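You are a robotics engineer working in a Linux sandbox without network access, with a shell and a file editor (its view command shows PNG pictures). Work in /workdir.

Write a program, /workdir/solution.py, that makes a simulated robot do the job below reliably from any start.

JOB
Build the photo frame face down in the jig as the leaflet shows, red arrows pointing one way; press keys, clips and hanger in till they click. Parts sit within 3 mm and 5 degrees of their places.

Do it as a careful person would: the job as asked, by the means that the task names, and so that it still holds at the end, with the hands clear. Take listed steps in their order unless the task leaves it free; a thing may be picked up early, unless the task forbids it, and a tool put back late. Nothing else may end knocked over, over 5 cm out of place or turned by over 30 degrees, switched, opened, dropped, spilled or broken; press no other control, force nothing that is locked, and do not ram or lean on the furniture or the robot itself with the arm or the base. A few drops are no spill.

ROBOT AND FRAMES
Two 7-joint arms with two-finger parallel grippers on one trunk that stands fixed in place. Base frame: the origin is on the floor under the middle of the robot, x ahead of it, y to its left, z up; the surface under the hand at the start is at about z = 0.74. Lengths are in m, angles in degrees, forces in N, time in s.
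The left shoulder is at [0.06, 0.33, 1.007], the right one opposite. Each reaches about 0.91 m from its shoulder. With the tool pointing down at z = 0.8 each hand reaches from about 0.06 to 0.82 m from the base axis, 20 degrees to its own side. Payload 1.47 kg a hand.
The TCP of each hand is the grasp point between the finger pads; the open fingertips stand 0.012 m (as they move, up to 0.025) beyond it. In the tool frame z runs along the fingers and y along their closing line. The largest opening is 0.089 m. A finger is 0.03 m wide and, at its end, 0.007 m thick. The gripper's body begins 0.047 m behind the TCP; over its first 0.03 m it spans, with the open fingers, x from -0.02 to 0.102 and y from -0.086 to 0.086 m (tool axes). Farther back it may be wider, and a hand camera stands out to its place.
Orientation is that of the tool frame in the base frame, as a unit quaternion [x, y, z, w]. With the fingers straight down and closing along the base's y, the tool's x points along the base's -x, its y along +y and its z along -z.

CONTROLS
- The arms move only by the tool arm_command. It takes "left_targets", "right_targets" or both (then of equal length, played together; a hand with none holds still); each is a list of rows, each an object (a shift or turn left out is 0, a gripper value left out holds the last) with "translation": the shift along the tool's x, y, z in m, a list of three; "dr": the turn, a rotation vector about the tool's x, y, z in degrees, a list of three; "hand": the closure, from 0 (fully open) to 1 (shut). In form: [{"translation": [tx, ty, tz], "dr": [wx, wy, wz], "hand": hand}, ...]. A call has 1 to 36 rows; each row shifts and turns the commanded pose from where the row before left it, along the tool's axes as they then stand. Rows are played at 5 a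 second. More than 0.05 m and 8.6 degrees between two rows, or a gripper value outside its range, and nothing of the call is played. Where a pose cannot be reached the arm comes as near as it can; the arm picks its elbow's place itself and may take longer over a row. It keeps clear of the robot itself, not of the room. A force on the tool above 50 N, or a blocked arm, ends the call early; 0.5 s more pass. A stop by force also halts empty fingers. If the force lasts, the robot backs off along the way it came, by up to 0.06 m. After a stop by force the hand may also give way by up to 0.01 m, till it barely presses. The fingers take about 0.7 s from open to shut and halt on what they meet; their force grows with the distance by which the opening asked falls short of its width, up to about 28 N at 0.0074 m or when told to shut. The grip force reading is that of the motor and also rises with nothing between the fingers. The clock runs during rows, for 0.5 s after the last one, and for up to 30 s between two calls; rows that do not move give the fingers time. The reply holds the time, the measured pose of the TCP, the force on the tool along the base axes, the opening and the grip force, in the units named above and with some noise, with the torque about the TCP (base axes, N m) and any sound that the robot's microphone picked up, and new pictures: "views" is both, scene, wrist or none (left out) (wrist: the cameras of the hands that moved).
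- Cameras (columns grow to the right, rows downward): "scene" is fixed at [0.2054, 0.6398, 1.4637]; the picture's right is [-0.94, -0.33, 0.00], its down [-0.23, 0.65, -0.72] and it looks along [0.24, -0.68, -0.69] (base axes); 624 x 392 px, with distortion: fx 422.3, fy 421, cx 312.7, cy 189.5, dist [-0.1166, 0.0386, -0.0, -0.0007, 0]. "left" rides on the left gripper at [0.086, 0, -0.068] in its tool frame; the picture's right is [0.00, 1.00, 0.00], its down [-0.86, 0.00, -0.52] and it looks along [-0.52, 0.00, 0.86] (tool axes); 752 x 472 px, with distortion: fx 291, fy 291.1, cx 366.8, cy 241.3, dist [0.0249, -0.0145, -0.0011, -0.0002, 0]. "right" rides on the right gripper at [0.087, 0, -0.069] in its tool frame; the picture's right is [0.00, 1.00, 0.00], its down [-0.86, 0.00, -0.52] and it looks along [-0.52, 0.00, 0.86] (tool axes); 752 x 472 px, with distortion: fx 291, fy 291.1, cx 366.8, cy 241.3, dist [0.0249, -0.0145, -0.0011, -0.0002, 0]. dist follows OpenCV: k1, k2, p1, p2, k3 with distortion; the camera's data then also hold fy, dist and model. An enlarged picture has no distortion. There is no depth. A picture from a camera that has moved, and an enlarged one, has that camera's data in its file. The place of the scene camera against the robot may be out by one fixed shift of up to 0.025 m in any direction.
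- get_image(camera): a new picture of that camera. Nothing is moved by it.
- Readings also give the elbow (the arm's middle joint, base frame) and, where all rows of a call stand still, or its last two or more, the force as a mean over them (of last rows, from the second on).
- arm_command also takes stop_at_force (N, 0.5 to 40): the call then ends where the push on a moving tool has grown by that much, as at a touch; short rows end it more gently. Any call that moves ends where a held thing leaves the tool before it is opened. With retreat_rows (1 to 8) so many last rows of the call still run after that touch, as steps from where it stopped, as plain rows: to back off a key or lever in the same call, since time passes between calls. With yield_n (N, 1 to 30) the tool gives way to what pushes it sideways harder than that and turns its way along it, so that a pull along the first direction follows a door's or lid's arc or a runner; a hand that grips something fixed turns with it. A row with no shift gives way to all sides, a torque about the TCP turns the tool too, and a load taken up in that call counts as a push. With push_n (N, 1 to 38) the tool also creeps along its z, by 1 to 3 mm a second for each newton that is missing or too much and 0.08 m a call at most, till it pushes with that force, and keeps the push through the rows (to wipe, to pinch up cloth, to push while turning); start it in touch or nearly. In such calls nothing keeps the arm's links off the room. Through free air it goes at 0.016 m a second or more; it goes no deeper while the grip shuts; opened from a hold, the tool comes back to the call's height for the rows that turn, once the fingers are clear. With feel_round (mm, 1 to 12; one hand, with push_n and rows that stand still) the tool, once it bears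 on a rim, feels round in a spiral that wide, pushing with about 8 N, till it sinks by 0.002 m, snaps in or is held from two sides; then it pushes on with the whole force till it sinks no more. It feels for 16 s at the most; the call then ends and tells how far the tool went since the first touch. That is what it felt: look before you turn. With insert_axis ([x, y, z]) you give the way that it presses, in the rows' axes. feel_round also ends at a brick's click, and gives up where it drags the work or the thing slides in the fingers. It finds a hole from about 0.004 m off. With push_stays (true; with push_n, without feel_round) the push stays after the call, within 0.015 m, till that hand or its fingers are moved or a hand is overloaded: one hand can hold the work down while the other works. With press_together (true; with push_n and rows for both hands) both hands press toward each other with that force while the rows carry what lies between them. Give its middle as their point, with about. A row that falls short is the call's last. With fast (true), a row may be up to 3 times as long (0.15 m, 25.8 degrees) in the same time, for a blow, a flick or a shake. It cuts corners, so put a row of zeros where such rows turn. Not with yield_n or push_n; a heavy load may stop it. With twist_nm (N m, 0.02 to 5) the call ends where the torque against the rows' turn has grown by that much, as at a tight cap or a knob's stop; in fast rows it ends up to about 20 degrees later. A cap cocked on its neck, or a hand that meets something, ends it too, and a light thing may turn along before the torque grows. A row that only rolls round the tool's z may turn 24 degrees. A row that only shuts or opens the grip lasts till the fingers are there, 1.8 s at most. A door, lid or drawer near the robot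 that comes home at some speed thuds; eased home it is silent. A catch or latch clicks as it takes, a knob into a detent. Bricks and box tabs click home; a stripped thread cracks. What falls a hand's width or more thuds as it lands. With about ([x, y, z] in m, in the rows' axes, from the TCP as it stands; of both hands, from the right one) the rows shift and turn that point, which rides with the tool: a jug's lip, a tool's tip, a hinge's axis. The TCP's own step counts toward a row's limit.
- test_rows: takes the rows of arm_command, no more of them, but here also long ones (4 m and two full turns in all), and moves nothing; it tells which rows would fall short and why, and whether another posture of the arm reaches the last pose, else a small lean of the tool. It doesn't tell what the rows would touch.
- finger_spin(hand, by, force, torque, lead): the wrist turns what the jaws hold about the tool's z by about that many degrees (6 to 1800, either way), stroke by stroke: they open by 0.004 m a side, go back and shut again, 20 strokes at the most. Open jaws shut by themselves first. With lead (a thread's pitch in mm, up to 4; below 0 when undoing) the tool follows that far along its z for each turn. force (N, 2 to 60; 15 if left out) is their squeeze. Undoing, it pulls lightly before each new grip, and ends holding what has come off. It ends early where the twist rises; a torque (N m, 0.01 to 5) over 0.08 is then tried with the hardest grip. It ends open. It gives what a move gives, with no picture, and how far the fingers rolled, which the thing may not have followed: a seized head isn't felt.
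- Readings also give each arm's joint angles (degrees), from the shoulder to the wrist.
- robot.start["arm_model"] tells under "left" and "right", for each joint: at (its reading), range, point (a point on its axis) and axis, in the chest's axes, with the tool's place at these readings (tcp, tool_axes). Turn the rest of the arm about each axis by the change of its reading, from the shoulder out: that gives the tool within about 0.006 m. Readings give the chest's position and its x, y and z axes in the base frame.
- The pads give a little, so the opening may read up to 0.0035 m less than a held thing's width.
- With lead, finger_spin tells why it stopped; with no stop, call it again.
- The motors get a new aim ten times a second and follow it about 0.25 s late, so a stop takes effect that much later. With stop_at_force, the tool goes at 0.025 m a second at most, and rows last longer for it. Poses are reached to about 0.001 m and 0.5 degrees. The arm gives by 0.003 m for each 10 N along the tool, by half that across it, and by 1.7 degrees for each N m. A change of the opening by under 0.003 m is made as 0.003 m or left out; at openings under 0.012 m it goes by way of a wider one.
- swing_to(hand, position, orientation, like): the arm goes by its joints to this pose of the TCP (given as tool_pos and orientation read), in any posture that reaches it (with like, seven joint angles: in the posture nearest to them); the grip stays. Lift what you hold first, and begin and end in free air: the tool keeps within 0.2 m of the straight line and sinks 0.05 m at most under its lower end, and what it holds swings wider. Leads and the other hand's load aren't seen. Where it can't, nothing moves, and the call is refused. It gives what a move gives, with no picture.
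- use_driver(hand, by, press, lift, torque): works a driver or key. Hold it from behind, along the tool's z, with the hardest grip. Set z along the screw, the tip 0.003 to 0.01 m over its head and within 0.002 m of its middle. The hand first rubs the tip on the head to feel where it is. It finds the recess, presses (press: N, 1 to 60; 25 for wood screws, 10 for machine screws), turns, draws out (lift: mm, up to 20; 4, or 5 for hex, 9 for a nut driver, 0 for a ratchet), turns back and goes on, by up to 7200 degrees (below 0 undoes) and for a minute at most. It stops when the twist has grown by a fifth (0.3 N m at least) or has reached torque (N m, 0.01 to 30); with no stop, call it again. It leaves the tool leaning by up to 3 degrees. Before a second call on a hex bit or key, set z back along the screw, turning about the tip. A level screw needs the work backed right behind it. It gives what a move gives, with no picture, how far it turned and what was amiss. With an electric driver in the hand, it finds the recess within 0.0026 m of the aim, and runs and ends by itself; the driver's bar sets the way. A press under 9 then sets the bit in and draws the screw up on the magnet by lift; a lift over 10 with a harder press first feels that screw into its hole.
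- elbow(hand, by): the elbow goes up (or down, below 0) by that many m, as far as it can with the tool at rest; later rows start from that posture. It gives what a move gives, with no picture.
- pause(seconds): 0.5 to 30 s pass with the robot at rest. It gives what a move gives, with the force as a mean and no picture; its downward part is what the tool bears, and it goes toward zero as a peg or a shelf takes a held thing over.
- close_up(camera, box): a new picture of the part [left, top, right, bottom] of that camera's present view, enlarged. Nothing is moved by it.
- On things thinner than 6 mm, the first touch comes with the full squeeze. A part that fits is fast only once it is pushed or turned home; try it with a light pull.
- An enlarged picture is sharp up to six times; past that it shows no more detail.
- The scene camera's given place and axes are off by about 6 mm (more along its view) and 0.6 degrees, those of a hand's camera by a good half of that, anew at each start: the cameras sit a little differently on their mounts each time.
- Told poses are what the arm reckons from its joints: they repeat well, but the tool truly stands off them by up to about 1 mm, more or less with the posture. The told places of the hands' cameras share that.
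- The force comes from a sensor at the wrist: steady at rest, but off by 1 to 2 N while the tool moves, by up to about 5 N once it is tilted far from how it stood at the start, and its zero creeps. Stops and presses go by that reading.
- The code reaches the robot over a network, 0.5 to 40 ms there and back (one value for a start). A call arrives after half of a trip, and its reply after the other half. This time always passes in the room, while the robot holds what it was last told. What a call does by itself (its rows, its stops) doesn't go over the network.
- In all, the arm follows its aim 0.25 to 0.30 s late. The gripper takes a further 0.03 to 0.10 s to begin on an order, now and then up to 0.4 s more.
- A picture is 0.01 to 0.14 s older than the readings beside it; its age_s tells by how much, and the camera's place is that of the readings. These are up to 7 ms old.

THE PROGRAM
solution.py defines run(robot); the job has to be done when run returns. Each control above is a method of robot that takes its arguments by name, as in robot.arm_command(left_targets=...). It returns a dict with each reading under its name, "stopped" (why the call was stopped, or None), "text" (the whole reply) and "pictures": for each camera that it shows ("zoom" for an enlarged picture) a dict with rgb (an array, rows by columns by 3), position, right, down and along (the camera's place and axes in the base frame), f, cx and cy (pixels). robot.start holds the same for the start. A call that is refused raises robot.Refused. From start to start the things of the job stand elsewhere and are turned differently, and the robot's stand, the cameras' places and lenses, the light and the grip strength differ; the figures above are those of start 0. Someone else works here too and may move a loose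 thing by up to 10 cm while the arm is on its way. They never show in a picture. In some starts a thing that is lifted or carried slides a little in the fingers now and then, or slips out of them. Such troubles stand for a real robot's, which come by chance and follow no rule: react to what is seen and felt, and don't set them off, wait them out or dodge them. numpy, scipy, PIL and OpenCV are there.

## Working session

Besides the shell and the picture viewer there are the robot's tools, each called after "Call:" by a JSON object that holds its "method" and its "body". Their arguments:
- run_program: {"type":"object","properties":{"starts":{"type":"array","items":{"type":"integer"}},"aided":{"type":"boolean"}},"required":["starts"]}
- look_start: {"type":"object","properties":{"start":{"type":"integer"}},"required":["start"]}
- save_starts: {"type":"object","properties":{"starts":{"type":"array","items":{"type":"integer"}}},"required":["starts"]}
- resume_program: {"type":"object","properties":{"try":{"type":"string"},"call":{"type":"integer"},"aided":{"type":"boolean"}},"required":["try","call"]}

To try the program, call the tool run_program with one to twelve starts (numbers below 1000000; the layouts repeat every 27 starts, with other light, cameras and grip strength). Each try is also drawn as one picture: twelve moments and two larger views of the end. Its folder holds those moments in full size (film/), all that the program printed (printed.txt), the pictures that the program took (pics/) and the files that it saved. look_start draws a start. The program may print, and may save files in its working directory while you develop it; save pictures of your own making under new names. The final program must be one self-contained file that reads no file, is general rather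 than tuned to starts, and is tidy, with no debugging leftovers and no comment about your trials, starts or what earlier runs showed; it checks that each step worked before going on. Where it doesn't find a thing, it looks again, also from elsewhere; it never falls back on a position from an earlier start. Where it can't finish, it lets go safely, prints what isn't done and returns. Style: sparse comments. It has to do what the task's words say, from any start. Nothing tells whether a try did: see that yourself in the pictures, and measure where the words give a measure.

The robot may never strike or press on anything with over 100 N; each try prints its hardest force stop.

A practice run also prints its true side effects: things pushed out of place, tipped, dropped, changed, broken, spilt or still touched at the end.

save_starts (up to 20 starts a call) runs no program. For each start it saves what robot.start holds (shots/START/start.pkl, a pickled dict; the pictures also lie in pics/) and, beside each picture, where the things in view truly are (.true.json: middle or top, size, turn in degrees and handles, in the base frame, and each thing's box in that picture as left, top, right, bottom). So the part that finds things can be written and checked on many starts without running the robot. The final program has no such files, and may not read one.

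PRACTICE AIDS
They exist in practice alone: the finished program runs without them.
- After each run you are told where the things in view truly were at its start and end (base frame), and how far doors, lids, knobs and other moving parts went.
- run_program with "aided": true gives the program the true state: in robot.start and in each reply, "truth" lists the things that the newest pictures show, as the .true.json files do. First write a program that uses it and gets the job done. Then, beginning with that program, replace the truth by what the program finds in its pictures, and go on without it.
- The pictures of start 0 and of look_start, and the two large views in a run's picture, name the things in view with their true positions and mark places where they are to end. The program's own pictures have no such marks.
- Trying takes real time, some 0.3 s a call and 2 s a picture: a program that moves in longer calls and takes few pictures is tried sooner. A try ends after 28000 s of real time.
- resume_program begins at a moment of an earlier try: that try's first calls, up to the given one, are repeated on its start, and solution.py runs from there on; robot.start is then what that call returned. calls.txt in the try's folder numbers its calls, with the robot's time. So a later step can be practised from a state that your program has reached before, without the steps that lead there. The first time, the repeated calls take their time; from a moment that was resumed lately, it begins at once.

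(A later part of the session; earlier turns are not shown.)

View /tmp/m.png

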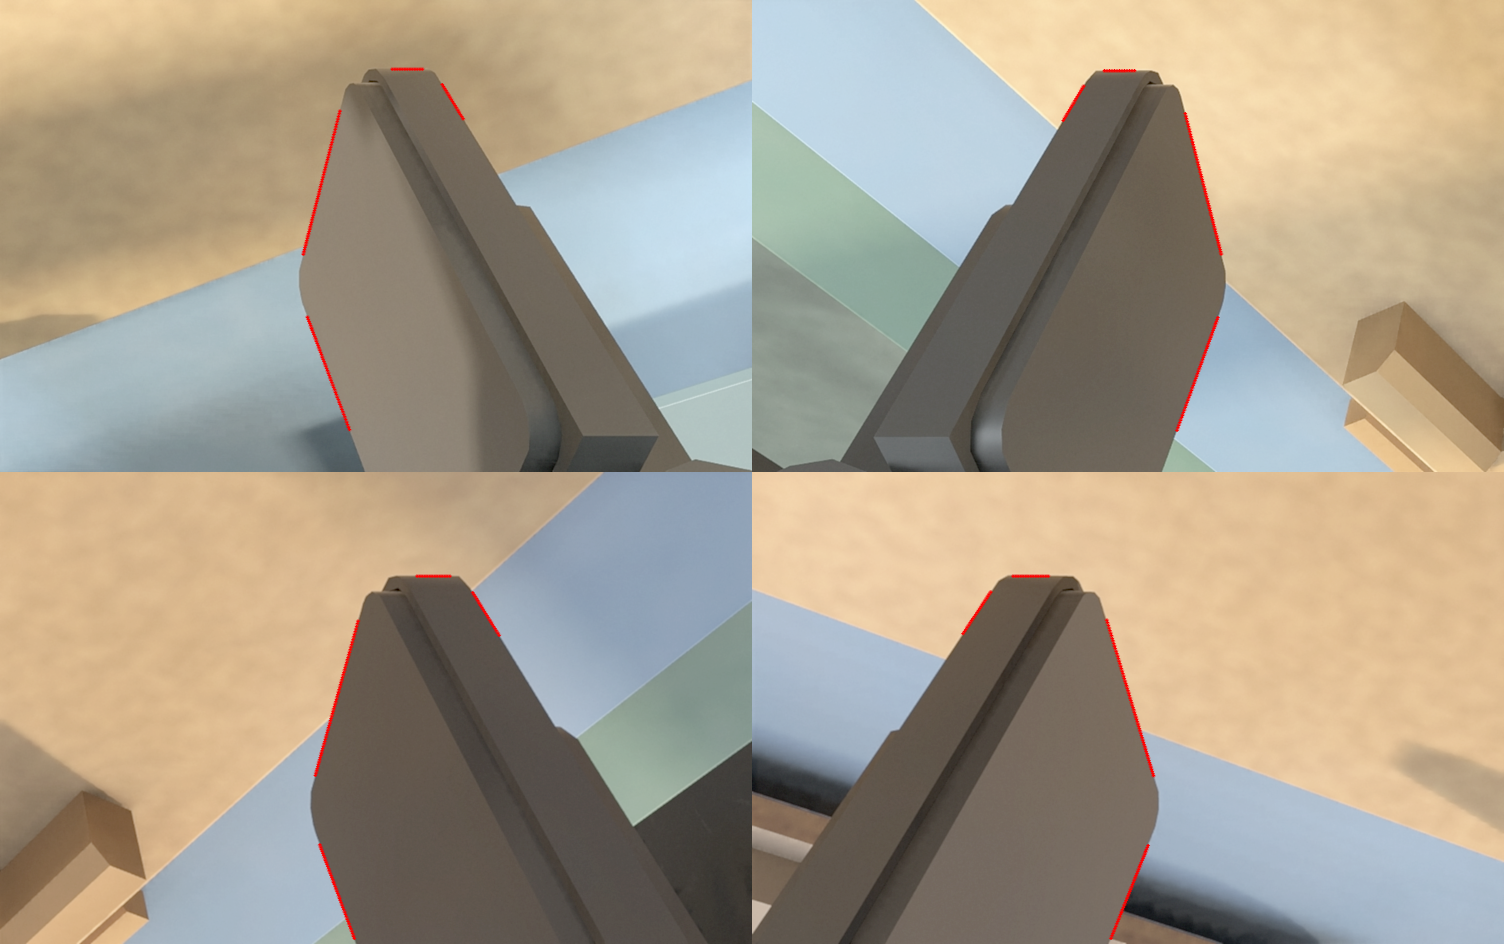

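```bash
cd /workdir; wc -l src/*.py; ls runs 2>/dev/null | tail; ls
```

```text
   113 src/a_base.py
   264 src/b_vision.py
   564 src/c_arm.py
   148 src/d_parts.py
    92 src/e_grasp.py
   240 src/f_find.py
   301 src/g_bench.py
   277 src/h_hands.py
   590 src/i_build.py
  2589 total
038_start220
038_start227
038_start230
038_start231
038_start235
038_start236
038_start237
038_start238
038_start239
039_start216
dev
pics
runs
shots
solution.py
src
src_ctx2
src_ctx3
src_ctx4
src_ctx5
src_ctx6
src_ctx7
src_ctx8
src_ctx9
start0
```

```bash
cd /workdir; cat src/i_build.py | sed -n 1,420p
```

```text
# ---------------------------------------------------------------- building the frame

ENTRY = {KEY: 0.012, CLIP: 0.007, HANGER: 0.003}
SUNK = {KEY: 0.0035, CLIP: 0.0038, HANGER: 0.00085}
PECKS = {KEY: 2, CLIP: 8, HANGER: 8}
PINCH_DEPTH = 0.011
RIM = 0.03


def on_edge(P, side, lean, gap):
    """The tool's pose, its camera toward the heading side, with the fingertips' lower edge at the point P."""
    return pose(downward(side) @ turn(EY, lean), P) @ pose(None, [HALF_FINGER * np.sign(lean), 0, -fingertip(gap)])


class Pinch:
    """Fingers pitched down over and under a sheet's edge, which lies toward -inward in the sheet's frame."""

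    def __init__(self, kind, inward, along, pitch, flip):
        self.inward, self.pitch, self.flip, self.thickness = inward, pitch, flip, kind.size[2]
        self.hinge = np.cross(EZ, inward)
        self.length, self.width = abs(inward @ kind.size), abs(self.hinge @ kind.size)
        self.far = inward * self.length / 2
        self.edge = self.hinge * along - self.far
        a = np.radians(pitch)
        self.opening = 0.002 + (self.thickness + 0.002 + PINCH_DEPTH * np.sin(a)) / np.cos(a)
        self.open = self.tool(pitch, self.opening, 0.002)
        self.shut = self.tool(0, self.thickness, 0)

    def tool(self, pitch, gap, play):
        R = turn(self.hinge, pitch)
        ahead, up = R @ self.inward, R @ EZ
        place = self.edge + up * (gap / 2 - play) - ahead * (fingertip(gap) - PINCH_DEPTH)
        return pose(axes(self.flip * up, ahead), place)

    def propped(self, S, pitch):
        """The sheet at S, with the held edge raised about the far one."""
        return S @ shifted(turned(np.eye(4), turn(self.hinge, pitch), self.far), -self.inward * 0.002)

    def entering(self, S, rim, sense):
        """The propped sheet's way into the rebate: it starts turned, so that its corners clear the sides."""
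        end, inward = self.propped(S, self.pitch), S[:3, :3] @ self.inward
        pivot = apply(end, self.far) - inward * (rim - S[2, 3]) / 2 / np.tan(np.radians(self.pitch))
        return [shifted(turned(end, expm(EZ * a), pivot), -inward * (self.width / 2 * abs(np.sin(a)) + 0.003))
                for a in np.linspace(sense * np.arccos(1 - 0.0065 / self.width), 0, 12)] + [end]

    def lowering(self, S, G, rim):
        """Tool poses and openings that let the held edge down on the lower pad, till that is just over rim."""
        a, start = np.radians(self.pitch), self.propped(S, self.pitch)
        edge, along = apply(inv(G), self.edge), self.hinge @ G[:3, :3]
        depth = fingertip(self.thickness) - edge[2] + edge[0] * along[2] / along[0]
        last = np.degrees(np.arcsin((rim + 0.001 - S[2, 3] + depth * np.sin(a) + 0.007 * np.cos(a)) / self.length))
        poses, gaps = [], []
        for pitch in np.linspace(self.pitch, last, 24):
            bend = np.radians(self.pitch - pitch)
            gaps.append(depth * np.tan(bend) + self.thickness / np.cos(bend) + 0.004)
            way = apply(self.propped(S, pitch), self.edge) - apply(start, self.edge)
            way += start[:3, 2] * (gaps[-1] - self.thickness) / 2
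            poses.append(backed(shifted(start @ G, way), fingertip(gaps[-1]) - fingertip(self.thickness)))
        return poses, gaps


class Builder(Hands):
    """pending, once a part has been let go at its place, is what is left to do to get it home."""

    def __init__(self, robot):
        super().__init__(robot)
        self.stocked, self.unpressed, self.pending = False, {}, None
        self.troubles = (Failed, robot.Refused, ValueError, cv2.error)

    def jig_in(self, views, marks, J, P):
        """The jig's pose, about J, as the marks round the point P show it in the views; and their support."""
        about, model = pose(J[:3, :3], P), Wire(marks.segments - apply(inv(J), P))
        sigma = (1, 1, 0.9, 0.05, 0.05, 0.8 if marks is BACK_MARKS else 0.3)
        fits = [refit(model, views, T, sigma, P, widest=1.4) for T in around(about, 0.0016)]
        seen, score = max(fits, key=lambda f: f[1] - 10 * norm(f[0][:3, 3] - P))
        return seen @ inv(about) @ J, score

    def sight_jig(self, arm, T, P, gap=None, marks=FRAME_EDGES, height=0.03, span=0.06):
        """Hover over the pose T and give the jig's pose as seen round the point P, both in the jig's frame."""
        T, P = self.J @ T, apply(self.J, [*P[:2], RIM])
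        views = self.two_views(arm, arm.aloft(T, EZ, gap or arm.gap, height), [T], gap, P, span)
        for view in views:
            view.blockers = view.blockers.only("own", "held", *self.placed(RAILS if marks is JIG_EDGES else [CLIP]))
        J, score = self.jig_in(views, marks, self.J, P)
        if arm.held is not None:
            self.look_in_hand(arm)
        if score < 0.5:
            self.located = False
            raise Failed("the work in the jig does not look as it should")
        return J

    def sight_place(self, arm, place, *how):
        """The tool's pose that puts the held part in its place, as this hand's camera sees both."""
        J = self.sight_jig(arm, place @ inv(arm.in_hand), place[:3, 3], None, *how)
        return J @ place @ inv(arm.in_hand)

    # ---- rails

    def put_rail(self, arm, place):
        """Come down a little outside the mitres of the neighbours, then between the jig's corners."""
        T = self.sight_place(arm, place, JIG_EDGES, 0.04, 0.4)
        outward = (self.J @ place)[:3, 1]
        above = shifted(T, EZ * 0.024 + outward * 0.002)
        arm.follow([above], step=0.012)
        arm.settle(above)
        for way in (-EZ * 0.011, -EZ * 0.002 - outward * 0.0021, -EZ * 0.016):
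            if arm.touch(way, 5):
                break
        for radius in (0.0012, 0.0018, 0.0024):
            if 0.002 < arm.T[2, 3] - T[2, 3] < 0.022:
                arm.ease()
                arm.wiggle(radius)
                arm.touch(raised(T, -0.005)[:3, 3] - arm.aim[:3, 3], 6)
        arm.ease()
        arm.check_hold()
        seated = arm.T[2, 3] - T[2, 3] < 0.0025
        if seated:
            self.pending = lambda: True
            self.let_go(arm)
        else:
            arm.withdraw(EZ * 0.02)
        self.rise(arm)
        return seated

    # ---- keys, clips and hanger

    def dab(self, arm, T, depth):
        """Come down on the pose T till something is met, at most depth under it; gives the sideways drift."""
        above = raised(T, 0.003)
        arm.follow([raised(arm.aim, max(above[2, 3] - arm.aim[2, 3], 0)), above], step=0.01)
        arm.settle(above, 0.0003)
        start = arm.T
        arm.touch(-EZ * (0.003 + depth), 4, 0.0007)
        arm.check_hold()
        return (arm.T - start)[:2, 3]

    def peck(self, arm, T, entry):
        """Set the part down again and again, each time where its hole most likely is; tells whether it went in."""
        spots = np.array(list(itertools.product(np.arange(-15, 16) * 0.0002, repeat=2)))
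        sight = (T @ arm.in_hand - arm.T @ arm.true_mount)[:3, 3]
        mouth, centre, drift, misses = raised(T, entry), np.zeros(2), np.zeros(2), np.zeros((0, 3))

        def caught(at_spots):
            return np.exp(-(cdist(spots, at_spots) / 0.0009) ** 4)

        def sunk():
            return mouth[2, 3] - arm.T[2, 3] > SUNK[arm.held]
        if arm.held is HANGER:
            drift = self.dab(arm, shifted(mouth, -self.J[:3, 0] * 0.005), 0.005) / 2
            mouth[2, 3] = arm.T[2, 3]
        for _ in range(PECKS[arm.held]):
            odds = (1 + (norm(spots) / 0.001) ** 2) ** -2 * np.prod(1 - 0.8 * caught(misses[:, :2] - centre), 1)
            spot = centre + spots[np.argmax(odds @ caught(spots))]
            drift = (drift + self.dab(arm, shifted(mouth, [*spot - drift, 0]), entry + 0.005)) / 2
            misses = np.vstack([misses, (arm.T - mouth)[:3, 3]])
            if not sunk():
                arm.wiggle(0.0014, 1.5)
                arm.touch(-EZ * (entry + 0.005), 4, 0.0007)
            if sunk():
                return True
            # The hole lies where the camera's line of sight meets the height that was felt.
            centre = sight[:2] / sight[2] * (misses[:, 2].max() + 0.0003)
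        return False

    def put_small(self, arm, place):
        kind, clicks = arm.held, arm.clicks
        T = self.sight_place(arm, place, BACK_MARKS if kind is HANGER else FRAME_EDGES, ENTRY[kind] + 0.02)
        if self.peck(arm, T, ENTRY[kind]):
            if kind is KEY:
                arm.push(8, 4)
                arm.push(1, 5)
                self.pending = functools.partial(self.feel_key, place, clicks)
            elif arm.push_home(clicks):
                self.pending = lambda: True
        if self.pending:
            self.let_go(arm)
        else:
            arm.withdraw(EZ * 0.016)
        self.rise(arm)
        if kind is KEY and not self.pending:
            # Only a key's lower end slips readily into the slot.
            self.located = False
            self.reject_key(arm)
        return bool(self.pending)

    def touch_poses(self, points, gap=0.0, sides=None):
        """An arm, and its poses, all turned alike, that set its fingertips on the points (in the jig's frame)."""
        for lean, arm in itertools.product((0, 8, 16, 24), self.arms_for(apply(self.J, points[0]))):
            places = apply(self.jig_by[arm], points)
            outward = heading(places[0] - arm.shoulder)
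            for side in sorted(sides or [outward], key=lambda a: abs(wrap(a - outward))):
                poses = [on_edge(P, side, lean, gap) for P in places]
                if arm.posture_for([raised(T, dz) for T in poses for dz in (0.04, -0.01)]) is not None:
                    self.use(arm)
                    return arm, poses
        raise NoWay("no arm reaches a place on the frame")

    def feel_down(self, arm, T, gap=0.0):
        arm.travel(arm.aloft(T, EZ, gap), [T], gap)
        arm.follow([raised(T, 0.012)], gap, still=2)
        arm.settle(raised(T, 0.012), 0.0007)
        arm.touch(-EZ * 0.025, 2, 0.0008)

    def feel_heights(self, points, gap=0.0, sides=None):
        """How much higher than expected the work stands at each further point, measured from the first."""
        arm, poses = self.touch_poses(points, gap, sides)
        heights = []
        for T in poses:
            self.feel_down(arm, T, gap)
            arm.push(3, 4)
            heights.append(arm.T[2, 3] - T[2, 3])
            arm.withdraw(EZ * 0.012)
            self.rise(arm)
        return np.array(heights[1:]) - heights[0]

    def feel_key(self, place, clicks):
        """A key's ends look alike. The right way up it rests on its catch; the wrong way up it sinks flush."""
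        top = np.array([*place[:2, 3], RIM])
        proud, = self.feel_heights([top - EX * 0.034 * np.sign(top[0]), top])
        if self.active.clicks > clicks:
            return True
        if proud < 0.0005:
            return self.draw_key(place)
        self.unpressed[name_of(place)] = place
        return True

    def press_key(self, place):
        clicks = self.active.clicks
        arm, (T,) = self.touch_poses([[*place[:2, 3], RIM]])
        for _ in range(2):
            if arm.clicks == clicks:
                self.feel_down(arm, T)
                if arm.push_home(clicks):
                    del self.unpressed[name_of(place)]
                arm.withdraw(EZ * 0.016)
                self.rise(arm)
        if arm.clicks == clicks:
            del self.unpressed[name_of(place)], self.home[name_of(place)]
            self.pending = functools.partial(self.draw_key, place)
            raise Failed("the key does not click")

    def draw_key(self, place):
        """One hand raises the short rail and the key on it; the other takes the key by the half that stands out."""
        drawer = self.arms[int(place[1, 3] < 0)]
        holder, out, lift = drawer.other, place[:3, 0] * np.sign(place[1, 0]) * drawer.side, 0.008
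        middle = np.array([place[0, 3], 0.02 * holder.side, RIM - 0.0068])
        hold = on_edge(middle, 90 * holder.side, -32, 0.03)
        for lean in (-0.1, -4, -8):
            draw = on_edge(np.array([*place[:2, 3], RIM + 0.0012]) + out * 0.033, heading(out), lean, KEY.size[1])
            if drawer.posture_for([self.J @ draw, raised(self.J @ draw, 0.04)]) is not None:
                break
        lift -= 0.00025 * lean
        self.use(holder)
        self.close_in(holder, self.sight_jig(holder, hold, middle, 0.036, span=0.12) @ hold)
        self.shut_on(holder, SHORT_RAIL, 0.03)
        self.J, down = self.jig_by[drawer], holder.aim
        J = self.sight_jig(drawer, draw, place[:3, 3], 0.016)
        try:
            holder.touch(EZ * lift, 12, 0.0005)
            self.close_in(drawer, J @ draw)
            for _ in range(2):
                drawer.set_gap(0, 4)
                if drawer.gap < 0.005:
                    drawer.set_gap(0.016)
                    holder.touch(EZ * 0.004, 12, 0.0005)
            self.last_seen, self.pending = apply(J, place[:3, 3]), None
            self.shut_on(drawer, KEY, KEY.size[1])
            self.pending = functools.partial(self.draw_key, place)
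        finally:
            holder.touch(raised(down, -0.003)[:3, 3] - holder.aim[:3, 3], 10, 0.0005)
        drawer.held, drawer.in_hand = KEY, inv(draw) @ raised(place, lift)
        drawer.follow([raised(drawer.aim, 0.007)], step=0.001)
        drawer.check_hold()
        self.pending = None
        self.rise(drawer)
        holder.ease()
        self.let_go(holder)
        self.rise(holder)
        self.reject_key(drawer)

    def reject_key(self, arm):
        """Lay the held key down, and remember it as lying upside down."""
        self.set_down(arm)
        part = self.inspect_small(self.last_seen, KEY.shade)
        if part is not None and not part.tumbled:
            part.T = min(part.poses, key=lambda T: T[2, 2])
            part.twins = [twin for twin in KEY.twins if twin[2, 2] > 0]
        raise Failed("the key was the wrong way up")

    # ---- glass, photo and back

    def plan_pinch(self, part, place):
        """The arm, the pinch, the place (for the glass maybe turned round) and the tool's way with the sheet."""
        kind, others, options = part.kind, self.room.without(part), []
        for inward, flip, along in itertools.product((EX, -EX, EY, -EY), (1, -1), (0, 0.018, -0.018)):
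            for pitch in (40, 48, 56, 62):
                pinch = Pinch(kind, inward, along, pitch, flip)
                T = part.T @ pinch.open
                room = min(hand_room(others, backed(T, d), pinch.opening) for d in (0, 0.01, 0.02))
                for arm, twin in itertools.product(self.arms, kind.twins) if room > 0.0012 else ():
                    averted = max(0, arm.side * (twin[:3, :3] @ inward)[1])
                    cost = arm.reluctance(T) + 0.03 * pitch + 10 * abs(along) + 0.6 * averted - 200 * min(room, 0.003)
                    options.append((cost, arm, pinch, place @ twin))
                if room > 0.003:
                    break
        best = (np.inf,)
        for cost, arm, pinch, goal in sorted(options, key=lambda option: option[0]):
            T = part.T @ pinch.open
            lowering, gaps = pinch.lowering(self.J @ goal, pinch.shut, self.J[2, 3] + RIM)
            if cost > best[0] or hand_room(others, lowering[-1], gaps[-1]) < 0:
                continue
            try:
                there = [arm.aloft(T, -T[:3, 2], pinch.opening, 0.05), T, raised(T, pinch.length)]
            except NoWay:
                continue
            here = [raised(lowering[0], 0.04), lowering[0], lowering[-1]]
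            postures = [arm.posture_for(there), arm.posture_for(here[::-1])]
            if all(q is not None and arm.links_clear(q) for q in postures):
                way = there + sweep(there[-1], here[0])[1:-1] + here
                in_one = arm.posture_for(way) is not None
                cost += sum(map(arm.strain, postures)) + (0 if in_one else 0.7)
                best = min(best, (cost, arm, pinch, goal, way if in_one else there), key=lambda option: option[0])
        if len(best) == 1:
            raise Failed(f"no way to take the {kind.name}")
        return best[1:]

    def take_sheet(self, arm, part, pinch, way):
        kind = part.kind
        self.use(arm)
        self.forget(part)
        views = self.two_views(arm, way[0], way[1:], pinch.opening, apply(part.T, pinch.edge), 0.25)
        seen, score = refit(kind.model, views, part.T, (1.5, 1.5, 0.7, 0.3, 0.3, 0.6), part.centre)
        if score < 0.6:
            raise Failed(f"the {kind.name} is not where it was")
        self.close_in(arm, seen @ pinch.open)
        arm.set_gap(0, 4)
        arm.held, arm.in_hand = kind, inv(pinch.shut)
        arm.check_hold()
        arm.follow([arm.aloft(arm.aim, EZ, pinch.thickness)], step=0.006)
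        arm.check_hold()

    def watch_sheet(self, arm):
        """Let the other hand's camera measure how the held sheet hangs; gives the jig's pose to go with that."""
        kind, watcher = arm.held, arm.other
        J = self.jig_by[watcher]
        expected = J @ inv(self.J) @ arm.T @ arm.in_hand
        views = self.close_views(expected[:3, 3] - EZ * 0.03, 0.27, 0.32, 2, watcher, expected[:3, 2])
        self.park(watcher)
        arm.check_hold()
        if not views:
            return self.J

        def fits(starts):
            return [refit(kind.model, views, T, (4, 4, 1.5, 1, 1, 4), T[:3, 3], T, 5) for T in starts]
        found = fits(turned(expected, turn(expected[:3, 2], swing), arm.T[:3, 3]) for swing in (0, 8, -8))
        if max(score for _, score in found) < 0.8:
            facing = copy.copy(views[0])
            facing.C = inv(expected) @ facing.C
            found += fits(expected @ T for T in flat_search(facing, 0, kind.rim, range(-45, 46, 3), None, 2, 0.003))
        seen, score = best_of(found)
        if score < 0.6:
            return self.J
        arm.in_hand = inv(arm.T) @ self.J @ inv(J) @ seen
        for view in views:
            view.blockers = view.blockers.only("own", "hand", "links").put("sheet", seen, kind.boxes)
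        frame, score = self.jig_in(views, FRAME_EDGES, J, apply(J, EZ * RIM))
        return self.J @ inv(J) @ frame if score > 0.6 else self.J

    def carry_sheet(self, arm, pinch, S, rim):
        hover = arm.aloft(pinch.propped(S, pinch.pitch) @ inv(arm.in_hand), EZ, arm.gap)
        arm.travel(hover, pinch.lowering(S, pinch.shut, rim)[0][::23], step=0.025)
        arm.rest()
        arm.check_hold()

    def lay_down(self, arm, pinch, S, rim):
        """Set the far edge down, straighten it, let the held edge down, and draw the lower finger from under it."""
        G = inv(arm.in_hand)
        for sense in (1, -1, 0):
            way = [T @ G for T in pinch.entering(S, rim, sense)]
            hover = raised(way[0], arm.aim[2, 3] - way[0][2, 3])
            q = arm.rehearse(arm.q, [arm.aim, hover], arm.gap, -0.01)
            if q is not None and arm.rehearse(q, [hover] + way[::4]) is not None:
                break
        arm.follow([hover, raised(way[0], 0.012)], step=0.012, degrees=3)
        arm.settle(raised(way[0], 0.012))
        arm.touch(-EZ * 0.014, 1.5, 0.0006)
        arm.check_hold()
        floor = max(arm.T[2, 3] - way[0][2, 3], 0)
        arm.play([raised(T, floor + (rim - S[2, 3]) / 5) for T in way[:1] * 2 + way + way[-1:]])
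        arm.held = None
        arm.play(*pinch.lowering(raised(S, floor), G, rim))
        arm.follow([shifted(arm.aim, -S[:3, :3] @ pinch.inward * 0.015)], step=0.001)
        arm.follow([backed(raised(arm.aim, 0.02), 0.02)])
        self.rise(arm)

    def put_sheet(self, part, place):
        arm, pinch, place, way = self.plan_pinch(part, place)
        self.take_sheet(arm, part, pinch, way)
        rim = self.J[2, 3] + RIM
        try:
            self.carry_sheet(arm, pinch, self.J @ place, rim)
            S = self.watch_sheet(arm) @ place
        except NoWay:
            self.carry_sheet(arm, pinch, part.T, part.T[2, 3])
            self.lay_down(arm, pinch, part.T, part.T[2, 3])
            raise
        self.last_seen = S[:3, 3]
        self.lay_down(arm, pinch, S, rim)
        self.pending = functools.partial(self.seat_sheet, place[2, 3] + part.kind.size[2])

    def seat_sheet(self, top):
        """Feel whether the sheet lies flat in the rebate, its top at that height; if not, sweep it off the rails."""
        side = self.arms_for(self.J[:3, 3])[0].side
        points = np.array([[0, 0.088, RIM], [0.025, 0.026, top], [-0.025, -0.026, top]]) * [1, side, 1]
        for attempt in range(3):
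            for _, rail in RAIL_PLACES if attempt else ():
                self.sweep_rail(rail)
            proud = self.feel_heights(points, 0.06, (90, -90))
            if proud.max() < 0.0013:
                return proud.min() > -0.0013
```

```bash
cd /workdir; cat src/i_build.py | sed -n 420,600p
```

```text
                return proud.min() > -0.0013
        return False

    def sweep_rail(self, rail):
        """Draw the spread fingertips inward just above a rail, as far as the rebate."""
        outward = heading((self.J @ rail)[:, 1])
        arm, (T,) = self.touch_poses([apply(rail, [0, 0.016, 0.02])], 0.06, (outward, outward - 180))
        self.feel_down(arm, T, 0.06)
        tips = apply(inv(self.J @ rail) @ arm.T, [[x, 0, fingertip(arm.gap)] for x in (HALF_FINGER, -HALF_FINGER)])
        arm.settle(raised(arm.T, 0.0009), 0.0003)
        arm.touch(-(self.J @ rail)[:3, 1] * (tips[:, 1].min() + 0.0125), 3, 0.0008)
        self.rise(arm)

    # ---- the leaflet's steps

    def fit_part(self, part, place):
        """One attempt to bring the part to its place."""
        kind = part.kind
        if kind in SHEETS:
            return self.put_sheet(part, place)
        arm = self.take(part, place)
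        put = self.put_rail if kind in RAILS else self.put_small
        if arm is not None:
            self.last_seen = apply(self.J @ place, kind.middle)
            if not any(put(arm, place) for _ in range(2)):
                self.located = False
                raise Failed(f"the {kind.name} does not go in")

    def recover(self):
        """Get both hands empty and into free air."""
        for arm in sorted(self.arms, key=lambda a: a.held is not None):
            if arm.held is not None and arm.gap < 0.0009:
                x, y, _ = apply(arm.T @ arm.in_hand, arm.held.middle)
                self.last_seen, arm.held = self.landing(np.array([[x, y, self.J[2, 3] + z] for z in FALL])), None
            if self.air.distance(apply(arm.T, arm.outline(arm.gap))).min() < 0.005:
                if arm.held is None:
                    self.let_go(arm)
                self.rise(arm)
            if arm.held is not None:
                self.set_down(arm)

    def take_stock(self):
        """Find the parts that the hands will first have to work among."""
        for kind, count in ((LONG_RAIL, 2), (SHORT_RAIL, 2), (GLASS, 1), (PHOTO, 1), (BACK, 1), (KEY, 4)):
            self.find(kind, count)
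        self.stocked = True

    def find(self, kind, count):
        """The loose parts of a kind; looks first where one was last seen, else where the board holds them."""
        near, self.last_seen, before = self.last_seen, None, list(self.loose)
        parts = self.room.only(*self.loose, *self.home)
        if kind in SMALL and near is not None and parts.distance(near[None])[0] > 0.003:
            self.inspect_small(near, kind.shade)
        if kind in RAILS and near is not None:
            self.inspect_fallen(near, kind)
        if kind in SHEETS and not self.known(kind):
            self.inspect_flat(apply(self.J @ RESTS[kind], kind.middle), (kind,), self.J @ RESTS[kind])
        self.gather(kind, count, apply(self.J, STORES[kind]) if near is None else near)
        for part in self.known(kind):
            part.tumbled |= part.centre[2] < self.J[2, 3] or (near is not None and part not in before)
        return self.known(kind)

    def fill(self, place, kind, count):
        """Fit one of the count parts of the kind that should be loose. A key lost at its slot may lie in it."""
        P = (self.J @ place)[:3, 3]
        lost_there = self.last_seen is not None and norm(self.last_seen - P) < 0.03
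        parts = self.find(kind, count)
        if kind is KEY and lost_there and len(parts) < count:
            self.pending = functools.partial(self.feel_key, place, self.active.clicks)
        elif parts:
            part = min(parts, key=lambda p: (p.tries, p.tumbled, norm(p.centre - P)))
            part.tries += 1
            self.fit_part(part, place)
        else:
            raise Hopeless(f"no {kind.name} is to be seen")

    def misplaced(self, items):
        """Those of the parts that a look at the frame does not find in their places."""
        P = apply(self.J, EZ * RIM)
        views = self.close_views(P, 0.21, 0.3, 2)
        if not views:
            raise Failed("the frame cannot be looked at")
        J, _ = self.jig_in(views, JIG_EDGES, self.J, P)
        wrong = []
        for name, (kind, place) in items.items():
            S = J @ place
            seen, score = refit(kind.model, views, S, (2, 2, 1, 1, 1, 3), S[:3, 3], S)
            if score < 0.6 or norm(seen[:3, 3] - S[:3, 3]) > 0.003 or angle(seen, S) > 5:
                wrong.append(name)
        return wrong

    def check_rails(self):
        """Strike off the rails that do not lie in their places; tells whether all do."""
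        wrong = self.misplaced(self.home) if self.home else []
        for name in wrong:
            self.last_seen = (self.J @ self.home.pop(name)[1])[:3, 3]
            self.room.drop(name)
        return not wrong

    def advance(self, items):
        """Do the next thing for one step of the leaflet; tells whether the step is done."""
        self.recover()
        if not self.located:
            self.locate()
            if items is STEPS[0]:
                self.check_rails()
        if not self.stocked:
            self.take_stock()
        missing = [name for name in items if name not in self.home]
        if not missing:
            for place in reversed(list(self.unpressed.values())):
                self.press_key(place)
            return items is not STEPS[0] or self.check_rails()
        kind, place = items[missing[0]]
        if self.pending is None:
            self.fill(place, kind, sum(items[name][0] is kind for name in missing))
        if self.pending is not None:
            is_home, self.pending = self.pending(), None
            if not is_home:
                raise Failed(f"the {kind.name} is not home")
            self.home[missing[0]], self.last_seen = (kind, place), None
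            self.room.put(missing[0], self.J @ place, kind.boxes)
        return False

    def step(self, items):
        """Advance till the step is done, or a dozen attempts in a row have brought no part home."""
        attempts, most = 0, len(self.home)
        while attempts < 12:
            try:
                if self.advance(items):
                    return
            except self.troubles as trouble:
                print(f"Looking again: {trouble}.")
            attempts, most = (0, len(self.home)) if len(self.home) > most else (attempts + 1, most)
        raise Hopeless("too many attempts failed")

    def build(self):
        for items in STEPS:
            self.step(items)
        for name in self.misplaced({name: self.home[name] for name in self.placed((*RAILS, CLIP, HANGER))}):
            del self.home[name]

    def stand_clear(self):
        for action in (self.recover, *[functools.partial(self.park, arm) for arm in self.arms]):
            try:
                action()
            except self.troubles as trouble:
                print(f"While standing clear: {trouble}.")


def numbered(places):
    return {kind.name + (f" {i + 1}" if len(places) > 1 else ""): (kind, T) for i, (kind, T) in enumerate(places)}


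STEPS = [numbered(places)
         for places in (RAIL_PLACES, KEY_PLACES, *[[p] for p in SHEET_PLACES], CLIP_PLACES, HANGER_PLACES)]


def name_of(place):
    return next(name for items in STEPS for name, (_, T) in items.items() if T is place)


def run(robot):
    builder = Builder(robot)
    try:
        builder.build()
    except (*builder.troubles, Hopeless) as trouble:
        print(f"Stopped: {trouble}.")
    builder.stand_clear()
    missing = [name for items in STEPS for name in items if name not in builder.home or name in builder.unpressed]
    print("Not done: " + ", ".join(missing) + "." if missing else "The frame is built.")
```

```bash
cd /workdir; cat src/g_bench.py
```

```text
# ---------------------------------------------------------------- the bench, and looking at it

TABLE_TOP = 0.74
FALL = np.arange(40, -7, -1) * MM


class Part:
    def __init__(self, kind, T):
        self.kind, self.T, self.twins = kind, T, kind.twins
        self.tries, self.tumbled = 0, abs(T[2, 2]) < 0.99

    @property
    def centre(self):
        return apply(self.T, self.kind.middle)

    @property
    def poses(self):
        return [self.T @ twin for twin in self.twins]

    def choose(self, options):
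        """The best grasp of the options (grasp, pose), if any; its pose becomes the part's."""
        if options:
            grasp, self.T = max(options, key=lambda option: option[0].worth)
            return grasp


class Bench:
    """room holds what is known to stand on the bench; air holds the wider bounds that free moves keep out of."""

    def __init__(self, robot):
        self.room, self.air = Boxes(), Boxes()
        self.arms = left, right = [Arm(robot, name, self.room, self.air) for name in ("left", "right")]
        left.other, right.other = right, left
        self.air.put("bench", pose(None, EZ * TABLE_TOP), [block((150, 1500), (-1500, 1500), (-200, 60))])
        self.J, self.jig_by, self.located, self.active = None, {}, False, left
        self.loose, self.home, self.dismissed, self.surveys, self.last_seen = [], {}, [], [], None

    def park(self, arm):
        T = pose(downward(-arm.side * 60), [0.3, arm.side * 0.5, TABLE_TOP + 0.28])
        if norm(arm.T[:3, 3] - T[:3, 3]) > 0.02:
            arm.travel(T)

    def use(self, arm):
        """Clear the bench for this arm, and take the jig's place as this arm sees it."""
        self.park(arm.other)
        self.active, self.J = arm, self.jig_by.get(arm, self.J)
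        if self.J is not None:
            self.room.put("ground", self.J, GROUND).put("fixtures", self.J, FIXTURES)
            for name, (kind, place) in self.home.items():
                self.room.put(name, self.J @ place, kind.boxes)

    def arms_for(self, P):
        return sorted(self.arms, key=lambda arm: norm(P - arm.shoulder) - 0.06 * (arm is self.active))

    def remember(self, kind, T):
        part = Part(kind, T)
        self.loose.append(part)
        self.room.put(part, T, kind.boxes)
        return part

    def forget(self, part):
        self.loose.remove(part)
        self.room.drop(part)
        self.last_seen = part.centre

    def known(self, kind):
        return [part for part in self.loose if part.kind is kind]

    def placed(self, kinds):
        return [name for name, (kind, _) in self.home.items() if kind in kinds]

    def plausible(self, kind, T):
        """Could a part lie at T without being in something already known?"""
        sunk = self.room.distance(apply(T, kind.skin[::len(kind.skin) // 300])) < -0.0025
        return sunk.mean() < (0.15 if kind in SMALL else 0.05) and all(
            norm(apply(T, kind.middle) - part.centre) > 0.005 for part in self.loose)

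    # ---- the jig

    def spot_jig(self):
        """Roughly, the poses of the jig and of the leaflet's foot."""
        for arm, x, y in ((self.arms[0], 0.53, -0.02), (self.arms[1], 0.45, -0.2), (self.arms[0], 0.45, 0.2)):
            self.use(arm)
            arm.travel(arm.eye_pose(np.array([x, y, TABLE_TOP]), -EZ, 0.46, -arm.side * 10, 31), gap=OPEN)
            arm.rest()
            view = arm.look()
            for T in flat_search(view, TABLE_TOP + 0.019, oblong(*JIG_PLATE), range(-90, 90, 3), warmth, 3, 0.004):
                for J in (T, T @ at(yaw=180)):
                    if shows_arrow(view, apply(J, EX * 0.119), 0.015):
                        return raised(J, -0.01), leaflet_foot(view, raised(J, -0.01))
        raise Failed("the jig is not to be seen")

    def fence(self, foot):
        """Set the bounds for free moves; without the leaflet's foot, all the room behind the board is barred."""
        half = 300 if foot is None else 230
        stand = (self.J @ at(175, 0, -7) if foot is None else foot) @ pose(turn(EY, 25))
        for boxes in (self.room, self.air):
            boxes.put("leaflet", stand, [block((-6, 150), (-half, half), (0, 315))])
        self.air.put("bench", self.J, [block((-260, 900), (-1500, 1500), (-200, 30)), block(*JIG_PLATE, (0, 40)),
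                                       block((430, 900), (-1500, 1500), (0, 1500)),
                                       block((190, 900), (540, 1500), (0, 300))])

    def calibrate(self, arm):
        for side in (60, 120, 0, 150):
            arm.travel(pose(downward(-arm.side * side), apply(self.J, [-0.03, 0, 0.075])), gap=OPEN)
            arm.rest(1)
            if arm.calibrate():
                return
        raise Failed(f"the {arm.name} camera does not see its fingers")

    def locate(self):
        """Find the jig with each hand's camera."""
        before = self.jig_by.get(self.arms[0])
        self.J, foot = self.spot_jig()
        self.jig_by.clear()
        self.fence(foot)
        for arm in self.arms[::-1]:
            self.use(arm)
            if arm.true_mount is arm.mount:
                self.calibrate(arm)
            arm.travel(arm.eye_pose(apply(self.J, EX * 0.05), sight_from(180, 12), 0.3, 0, 10), gap=OPEN)
            arm.rest()
            views = [arm.look()]
            if any(arm.vantage(self.J[:3, 3], sight_from(arm.side * azimuth, tilt), 0.3)
                   for tilt in (35, 25) for azimuth in (130, 100, 70)):
                views.append(arm.look())
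            for view in views:
                view.blockers.drop("fixtures")
            yaws = heading(self.J[:, 0]) + np.arange(-4, 5)
            T = flat_search(views[0], self.J[2, 3] + 0.01, oblong(*JIG_PLATE), yaws, warmth, 1, 0.002)[0]
            self.J, score = fit(JIG_EDGES, views, raised(T, -0.01), (3, 3, 3, 0.05, 0.05, 1), (3, 3, 2, 2, 2), within=1)
            if score < 0.6:
                raise Failed("the jig's corners are not to be seen")
            self.jig_by[arm] = self.J
            self.fence(foot)
        self.located = True
        if before is not None:
            self.follow_board(self.J @ inv(before))

    def follow_board(self, motion):
        """What lies on the board has moved along with it."""
        for part in self.loose:
            if part.centre[2] > self.J[2, 3] and norm(apply(motion, part.centre) - part.centre) > 0.003:
                part.T = motion @ part.T
                self.room.put(part, part.T, part.kind.boxes)

    # ---- views

    def close_views(self, P, span, distance, count, arm=None, facing=EZ):
        """Up to count views of the point P from well apart, all by one arm."""
        around = P + np.vstack([arc(span / 6, count=6, span=(0, 300)) @ np.eye(2, 3), [0, 0, 0]])
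        for looker in [arm] if arm else self.arms_for(P):
            if arm is None:
                self.use(looker)
            toward = heading(looker.shoulder - P)
            sights = [-EZ] + [sight_from(toward + a, tilt) for tilt in (35, 15, 50)
                              for a in (45, -45, 0, 90, -90, 135, -135, 180)]
            blockers = looker.blockers()
            sights.sort(key=lambda s: blockers.hide(P - s * distance, around).sum() // 2 + 2 * (s @ facing > -0.4))
            views, used = [], []
            for sight in sights:
                apart = all(sight @ other < 0.89 for other in used)
                if len(views) < count and apart and looker.vantage(P, sight, distance):
                    used.append(sight)
                    views.append(looker.zoom(P, span))
            if len(views) > 1:
                return views
        return []

    def sweep(self, near, tilt):
        """Views that together show the whole bench, beginning round the point near."""
        x, y = np.meshgrid(np.arange(-215, 230, 20), np.arange(-500, 501, 20))
        cells = apply(self.J, np.column_stack([x.ravel(), y.ravel(), np.full(x.size, 4)]) * MM)
        cells = cells[self.room.only("leaflet").distance(cells) > 0.01]
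        P = near
        while len(cells):
            first = cells[norm(cells - near).argmin()]
            P = cells[norm(cells - first) < 0.2].mean(0) if P is None else P
            seen = norm(cells - first) < 0.03
            for arm in self.arms_for(P):
                self.use(arm)
                toward = heading(arm.shoulder - P) + 2 * tilt
                if any(arm.vantage(P, sight_from(toward, t), 0.34) for t in (abs(tilt), 15, 30)):
                    view = arm.zoom(P, 0.27)
                    margins = 14 * arc(1, count=4, span=(0, 270))
                    seen |= view.shows(view.project(cells)[:, None] + margins).all(1)
                    yield view
                    break
            cells, P = cells[~seen], None

    # ---- finding parts

    def landing(self, ray):
        """The point of the falling ray that is a small part's half height over the first top that it meets."""
        tops = self.room.without(*[part for part in self.loose if part.kind in (*SMALL, GLASS)])
        return ray[np.argmax(np.r_[tops.distance(ray[:-1] - EZ * 0.005) < 0, True])]

    def small_leads(self, view):
        """Places in the view where a small part not yet known may lie: (score, point, shade)."""
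        known = [part for part in self.loose if part.kind not in SHEETS] + self.placed(SMALL)
        taken = cv2.dilate(view.mask(self.room.only(*known, "leaflet").corners()), disc(5))
        bars, leads = view.mask([apply(self.J, P) for P in BARS]), []
        for shade in ("dark", "brass"):
            for score, uv in spots(view, self.J[2, 3], shade):
                P = self.landing(np.array([view.on_level(uv, self.J[2, 3] + z) for z in FALL]))
                x, y, _ = apply(inv(self.J), P) / MM
                in_slot = min(norm(apply(self.J @ T, EZ * 0.008) - P) for _, T in KEY_PLACES) < 0.011
                if -228 < x < 300 and abs(y) < 560 and not sample(taken, uv):
                    doubtful = in_slot or x < -221 or y > 475 or sample(bars, uv)
                    leads.append((score * (0.3 if doubtful else 1) * (1.4 if shade == "brass" else 1), P, shade))
        return leads

    def inspect_small(self, P, shade):
        """Look closely at a place; remembers and gives the part that lies there, if any."""
        views = self.close_views(P, 0.048 if shade == "dark" else 0.075, 0.18, 3)
        if not views:
            return None
        sighting, best = Sighting(views, P, shade), (None, 0, None)
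        for resting in (True, False):
            for kind in SMALL:
                if kind.shade == shade:
                    best = best_of([best, (*sighting.best(kind, resting), kind)])
            if not 0.35 < best[1] < 0.8:
                break
        T, score, kind = best
        if score < 0.68 or not self.plausible(kind, T):
            self.dismissed.append(P)
            return None
        return self.remember(kind, T)

    def follow_up(self, leads, least, enough=lambda: False):
        """Inspect the leads that score at least so much, the best first; gives the others."""
        def weight(lead):
            return lead[0] * 0.5 ** sum(norm(lead[1] - P) < 0.012 for P in self.dismissed)
        rest, visited = [], []
        for lead in sorted(leads, key=weight, reverse=True):
            _, P, shade = lead
            if self.room.only(*self.loose).distance(P[None])[0] > 0.005 and all(norm(P - Q) > 0.01 for Q in visited):
                if weight(lead) < least or enough():
                    rest.append(lead)
                else:
                    visited.append(P)
                    self.inspect_small(P, shade)
        return rest

    def inspect_flat(self, P, kinds, guess=None, again=True):
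        """Look closely for rails or a sheet round P; once more, from over it, at one that is half seen."""
        views = self.close_views(P, 0.24 if kinds is RAILS else 0.2, 0.3, 2)
        if not views:
            return
        found = [] if guess is None else [(score, kinds[0], T) for T, score in [fit_flat(kinds[0], views, guess)]]
        if not found or found[0][0] < 0.75:
            found = flat_poses(views, kinds, self.J[2, 3])
        for score, kind, T in found:
            middle = apply(T, kind.middle)
            others = self.room.only(*self.loose, *self.placed(kinds))
            if score < 0.6 or others.distance(middle[None])[0] < 0.002:
                continue
            if score < (0.88 if kind in RAILS else 0.75):
                if again and norm(middle - P) > 0.025:
                    self.inspect_flat(middle, kinds, again=False)
                return
            if kind in (PHOTO, BACK):
                mark = np.array([kind.arrow * MM, 0, kind.size[2]])
                T = next((S for S in (T, T @ at(yaw=180))
                          if any(shows_arrow(view, apply(S, mark), 0.006) for view in views)), None)
            if T is not None and self.plausible(kind, T):
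                self.remember(kind, T)
                again = False

    def inspect_fallen(self, P, kind):
        """Look closely round P for a rail that may have come to lie on other things."""
        views = self.close_views(P, 0.24, 0.3, 2)
        for _, _, T in flat_poses(views[:1], (kind,), self.J[2, 3]) if views else ():
            T, score = fit_tilted(kind, views, T, self.J[2, 3])
            if score > 0.88 and self.plausible(kind, T):
                return self.remember(kind, T)

    def gather(self, kind, count, near):
        """Look, round the point near first, till count loose parts of the kind are known or all is seen."""
        def enough():
            return len(self.known(kind)) >= count
        for tilt in (0, 25, -25):
            if enough() or (tilt and self.known(kind)):
                return
            weak, visited = [], []
            for view in self.sweep(near, tilt):
                if kind in SMALL:
                    weak += self.follow_up(self.small_leads(view), 0.28)
                    self.surveys.append(view)
                else:
                    kinds = RAILS if kind in RAILS else (kind,)
                    for score, k, T in flat_poses([view], kinds, self.J[2, 3]):
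                        P = apply(T, k.middle)
                        unknown = self.room.without("ground", "fixtures").distance(P[None])[0] > 0.004
                        if score > 0.6 and unknown and all(norm(P - Q) > 0.04 for Q in visited) and not enough():
                            visited.append(P)
                            self.inspect_flat(P, kinds)
                if enough():
                    return
            self.follow_up([lead for lead in weak if lead[2] == kind.shade], 0.08, enough)
```

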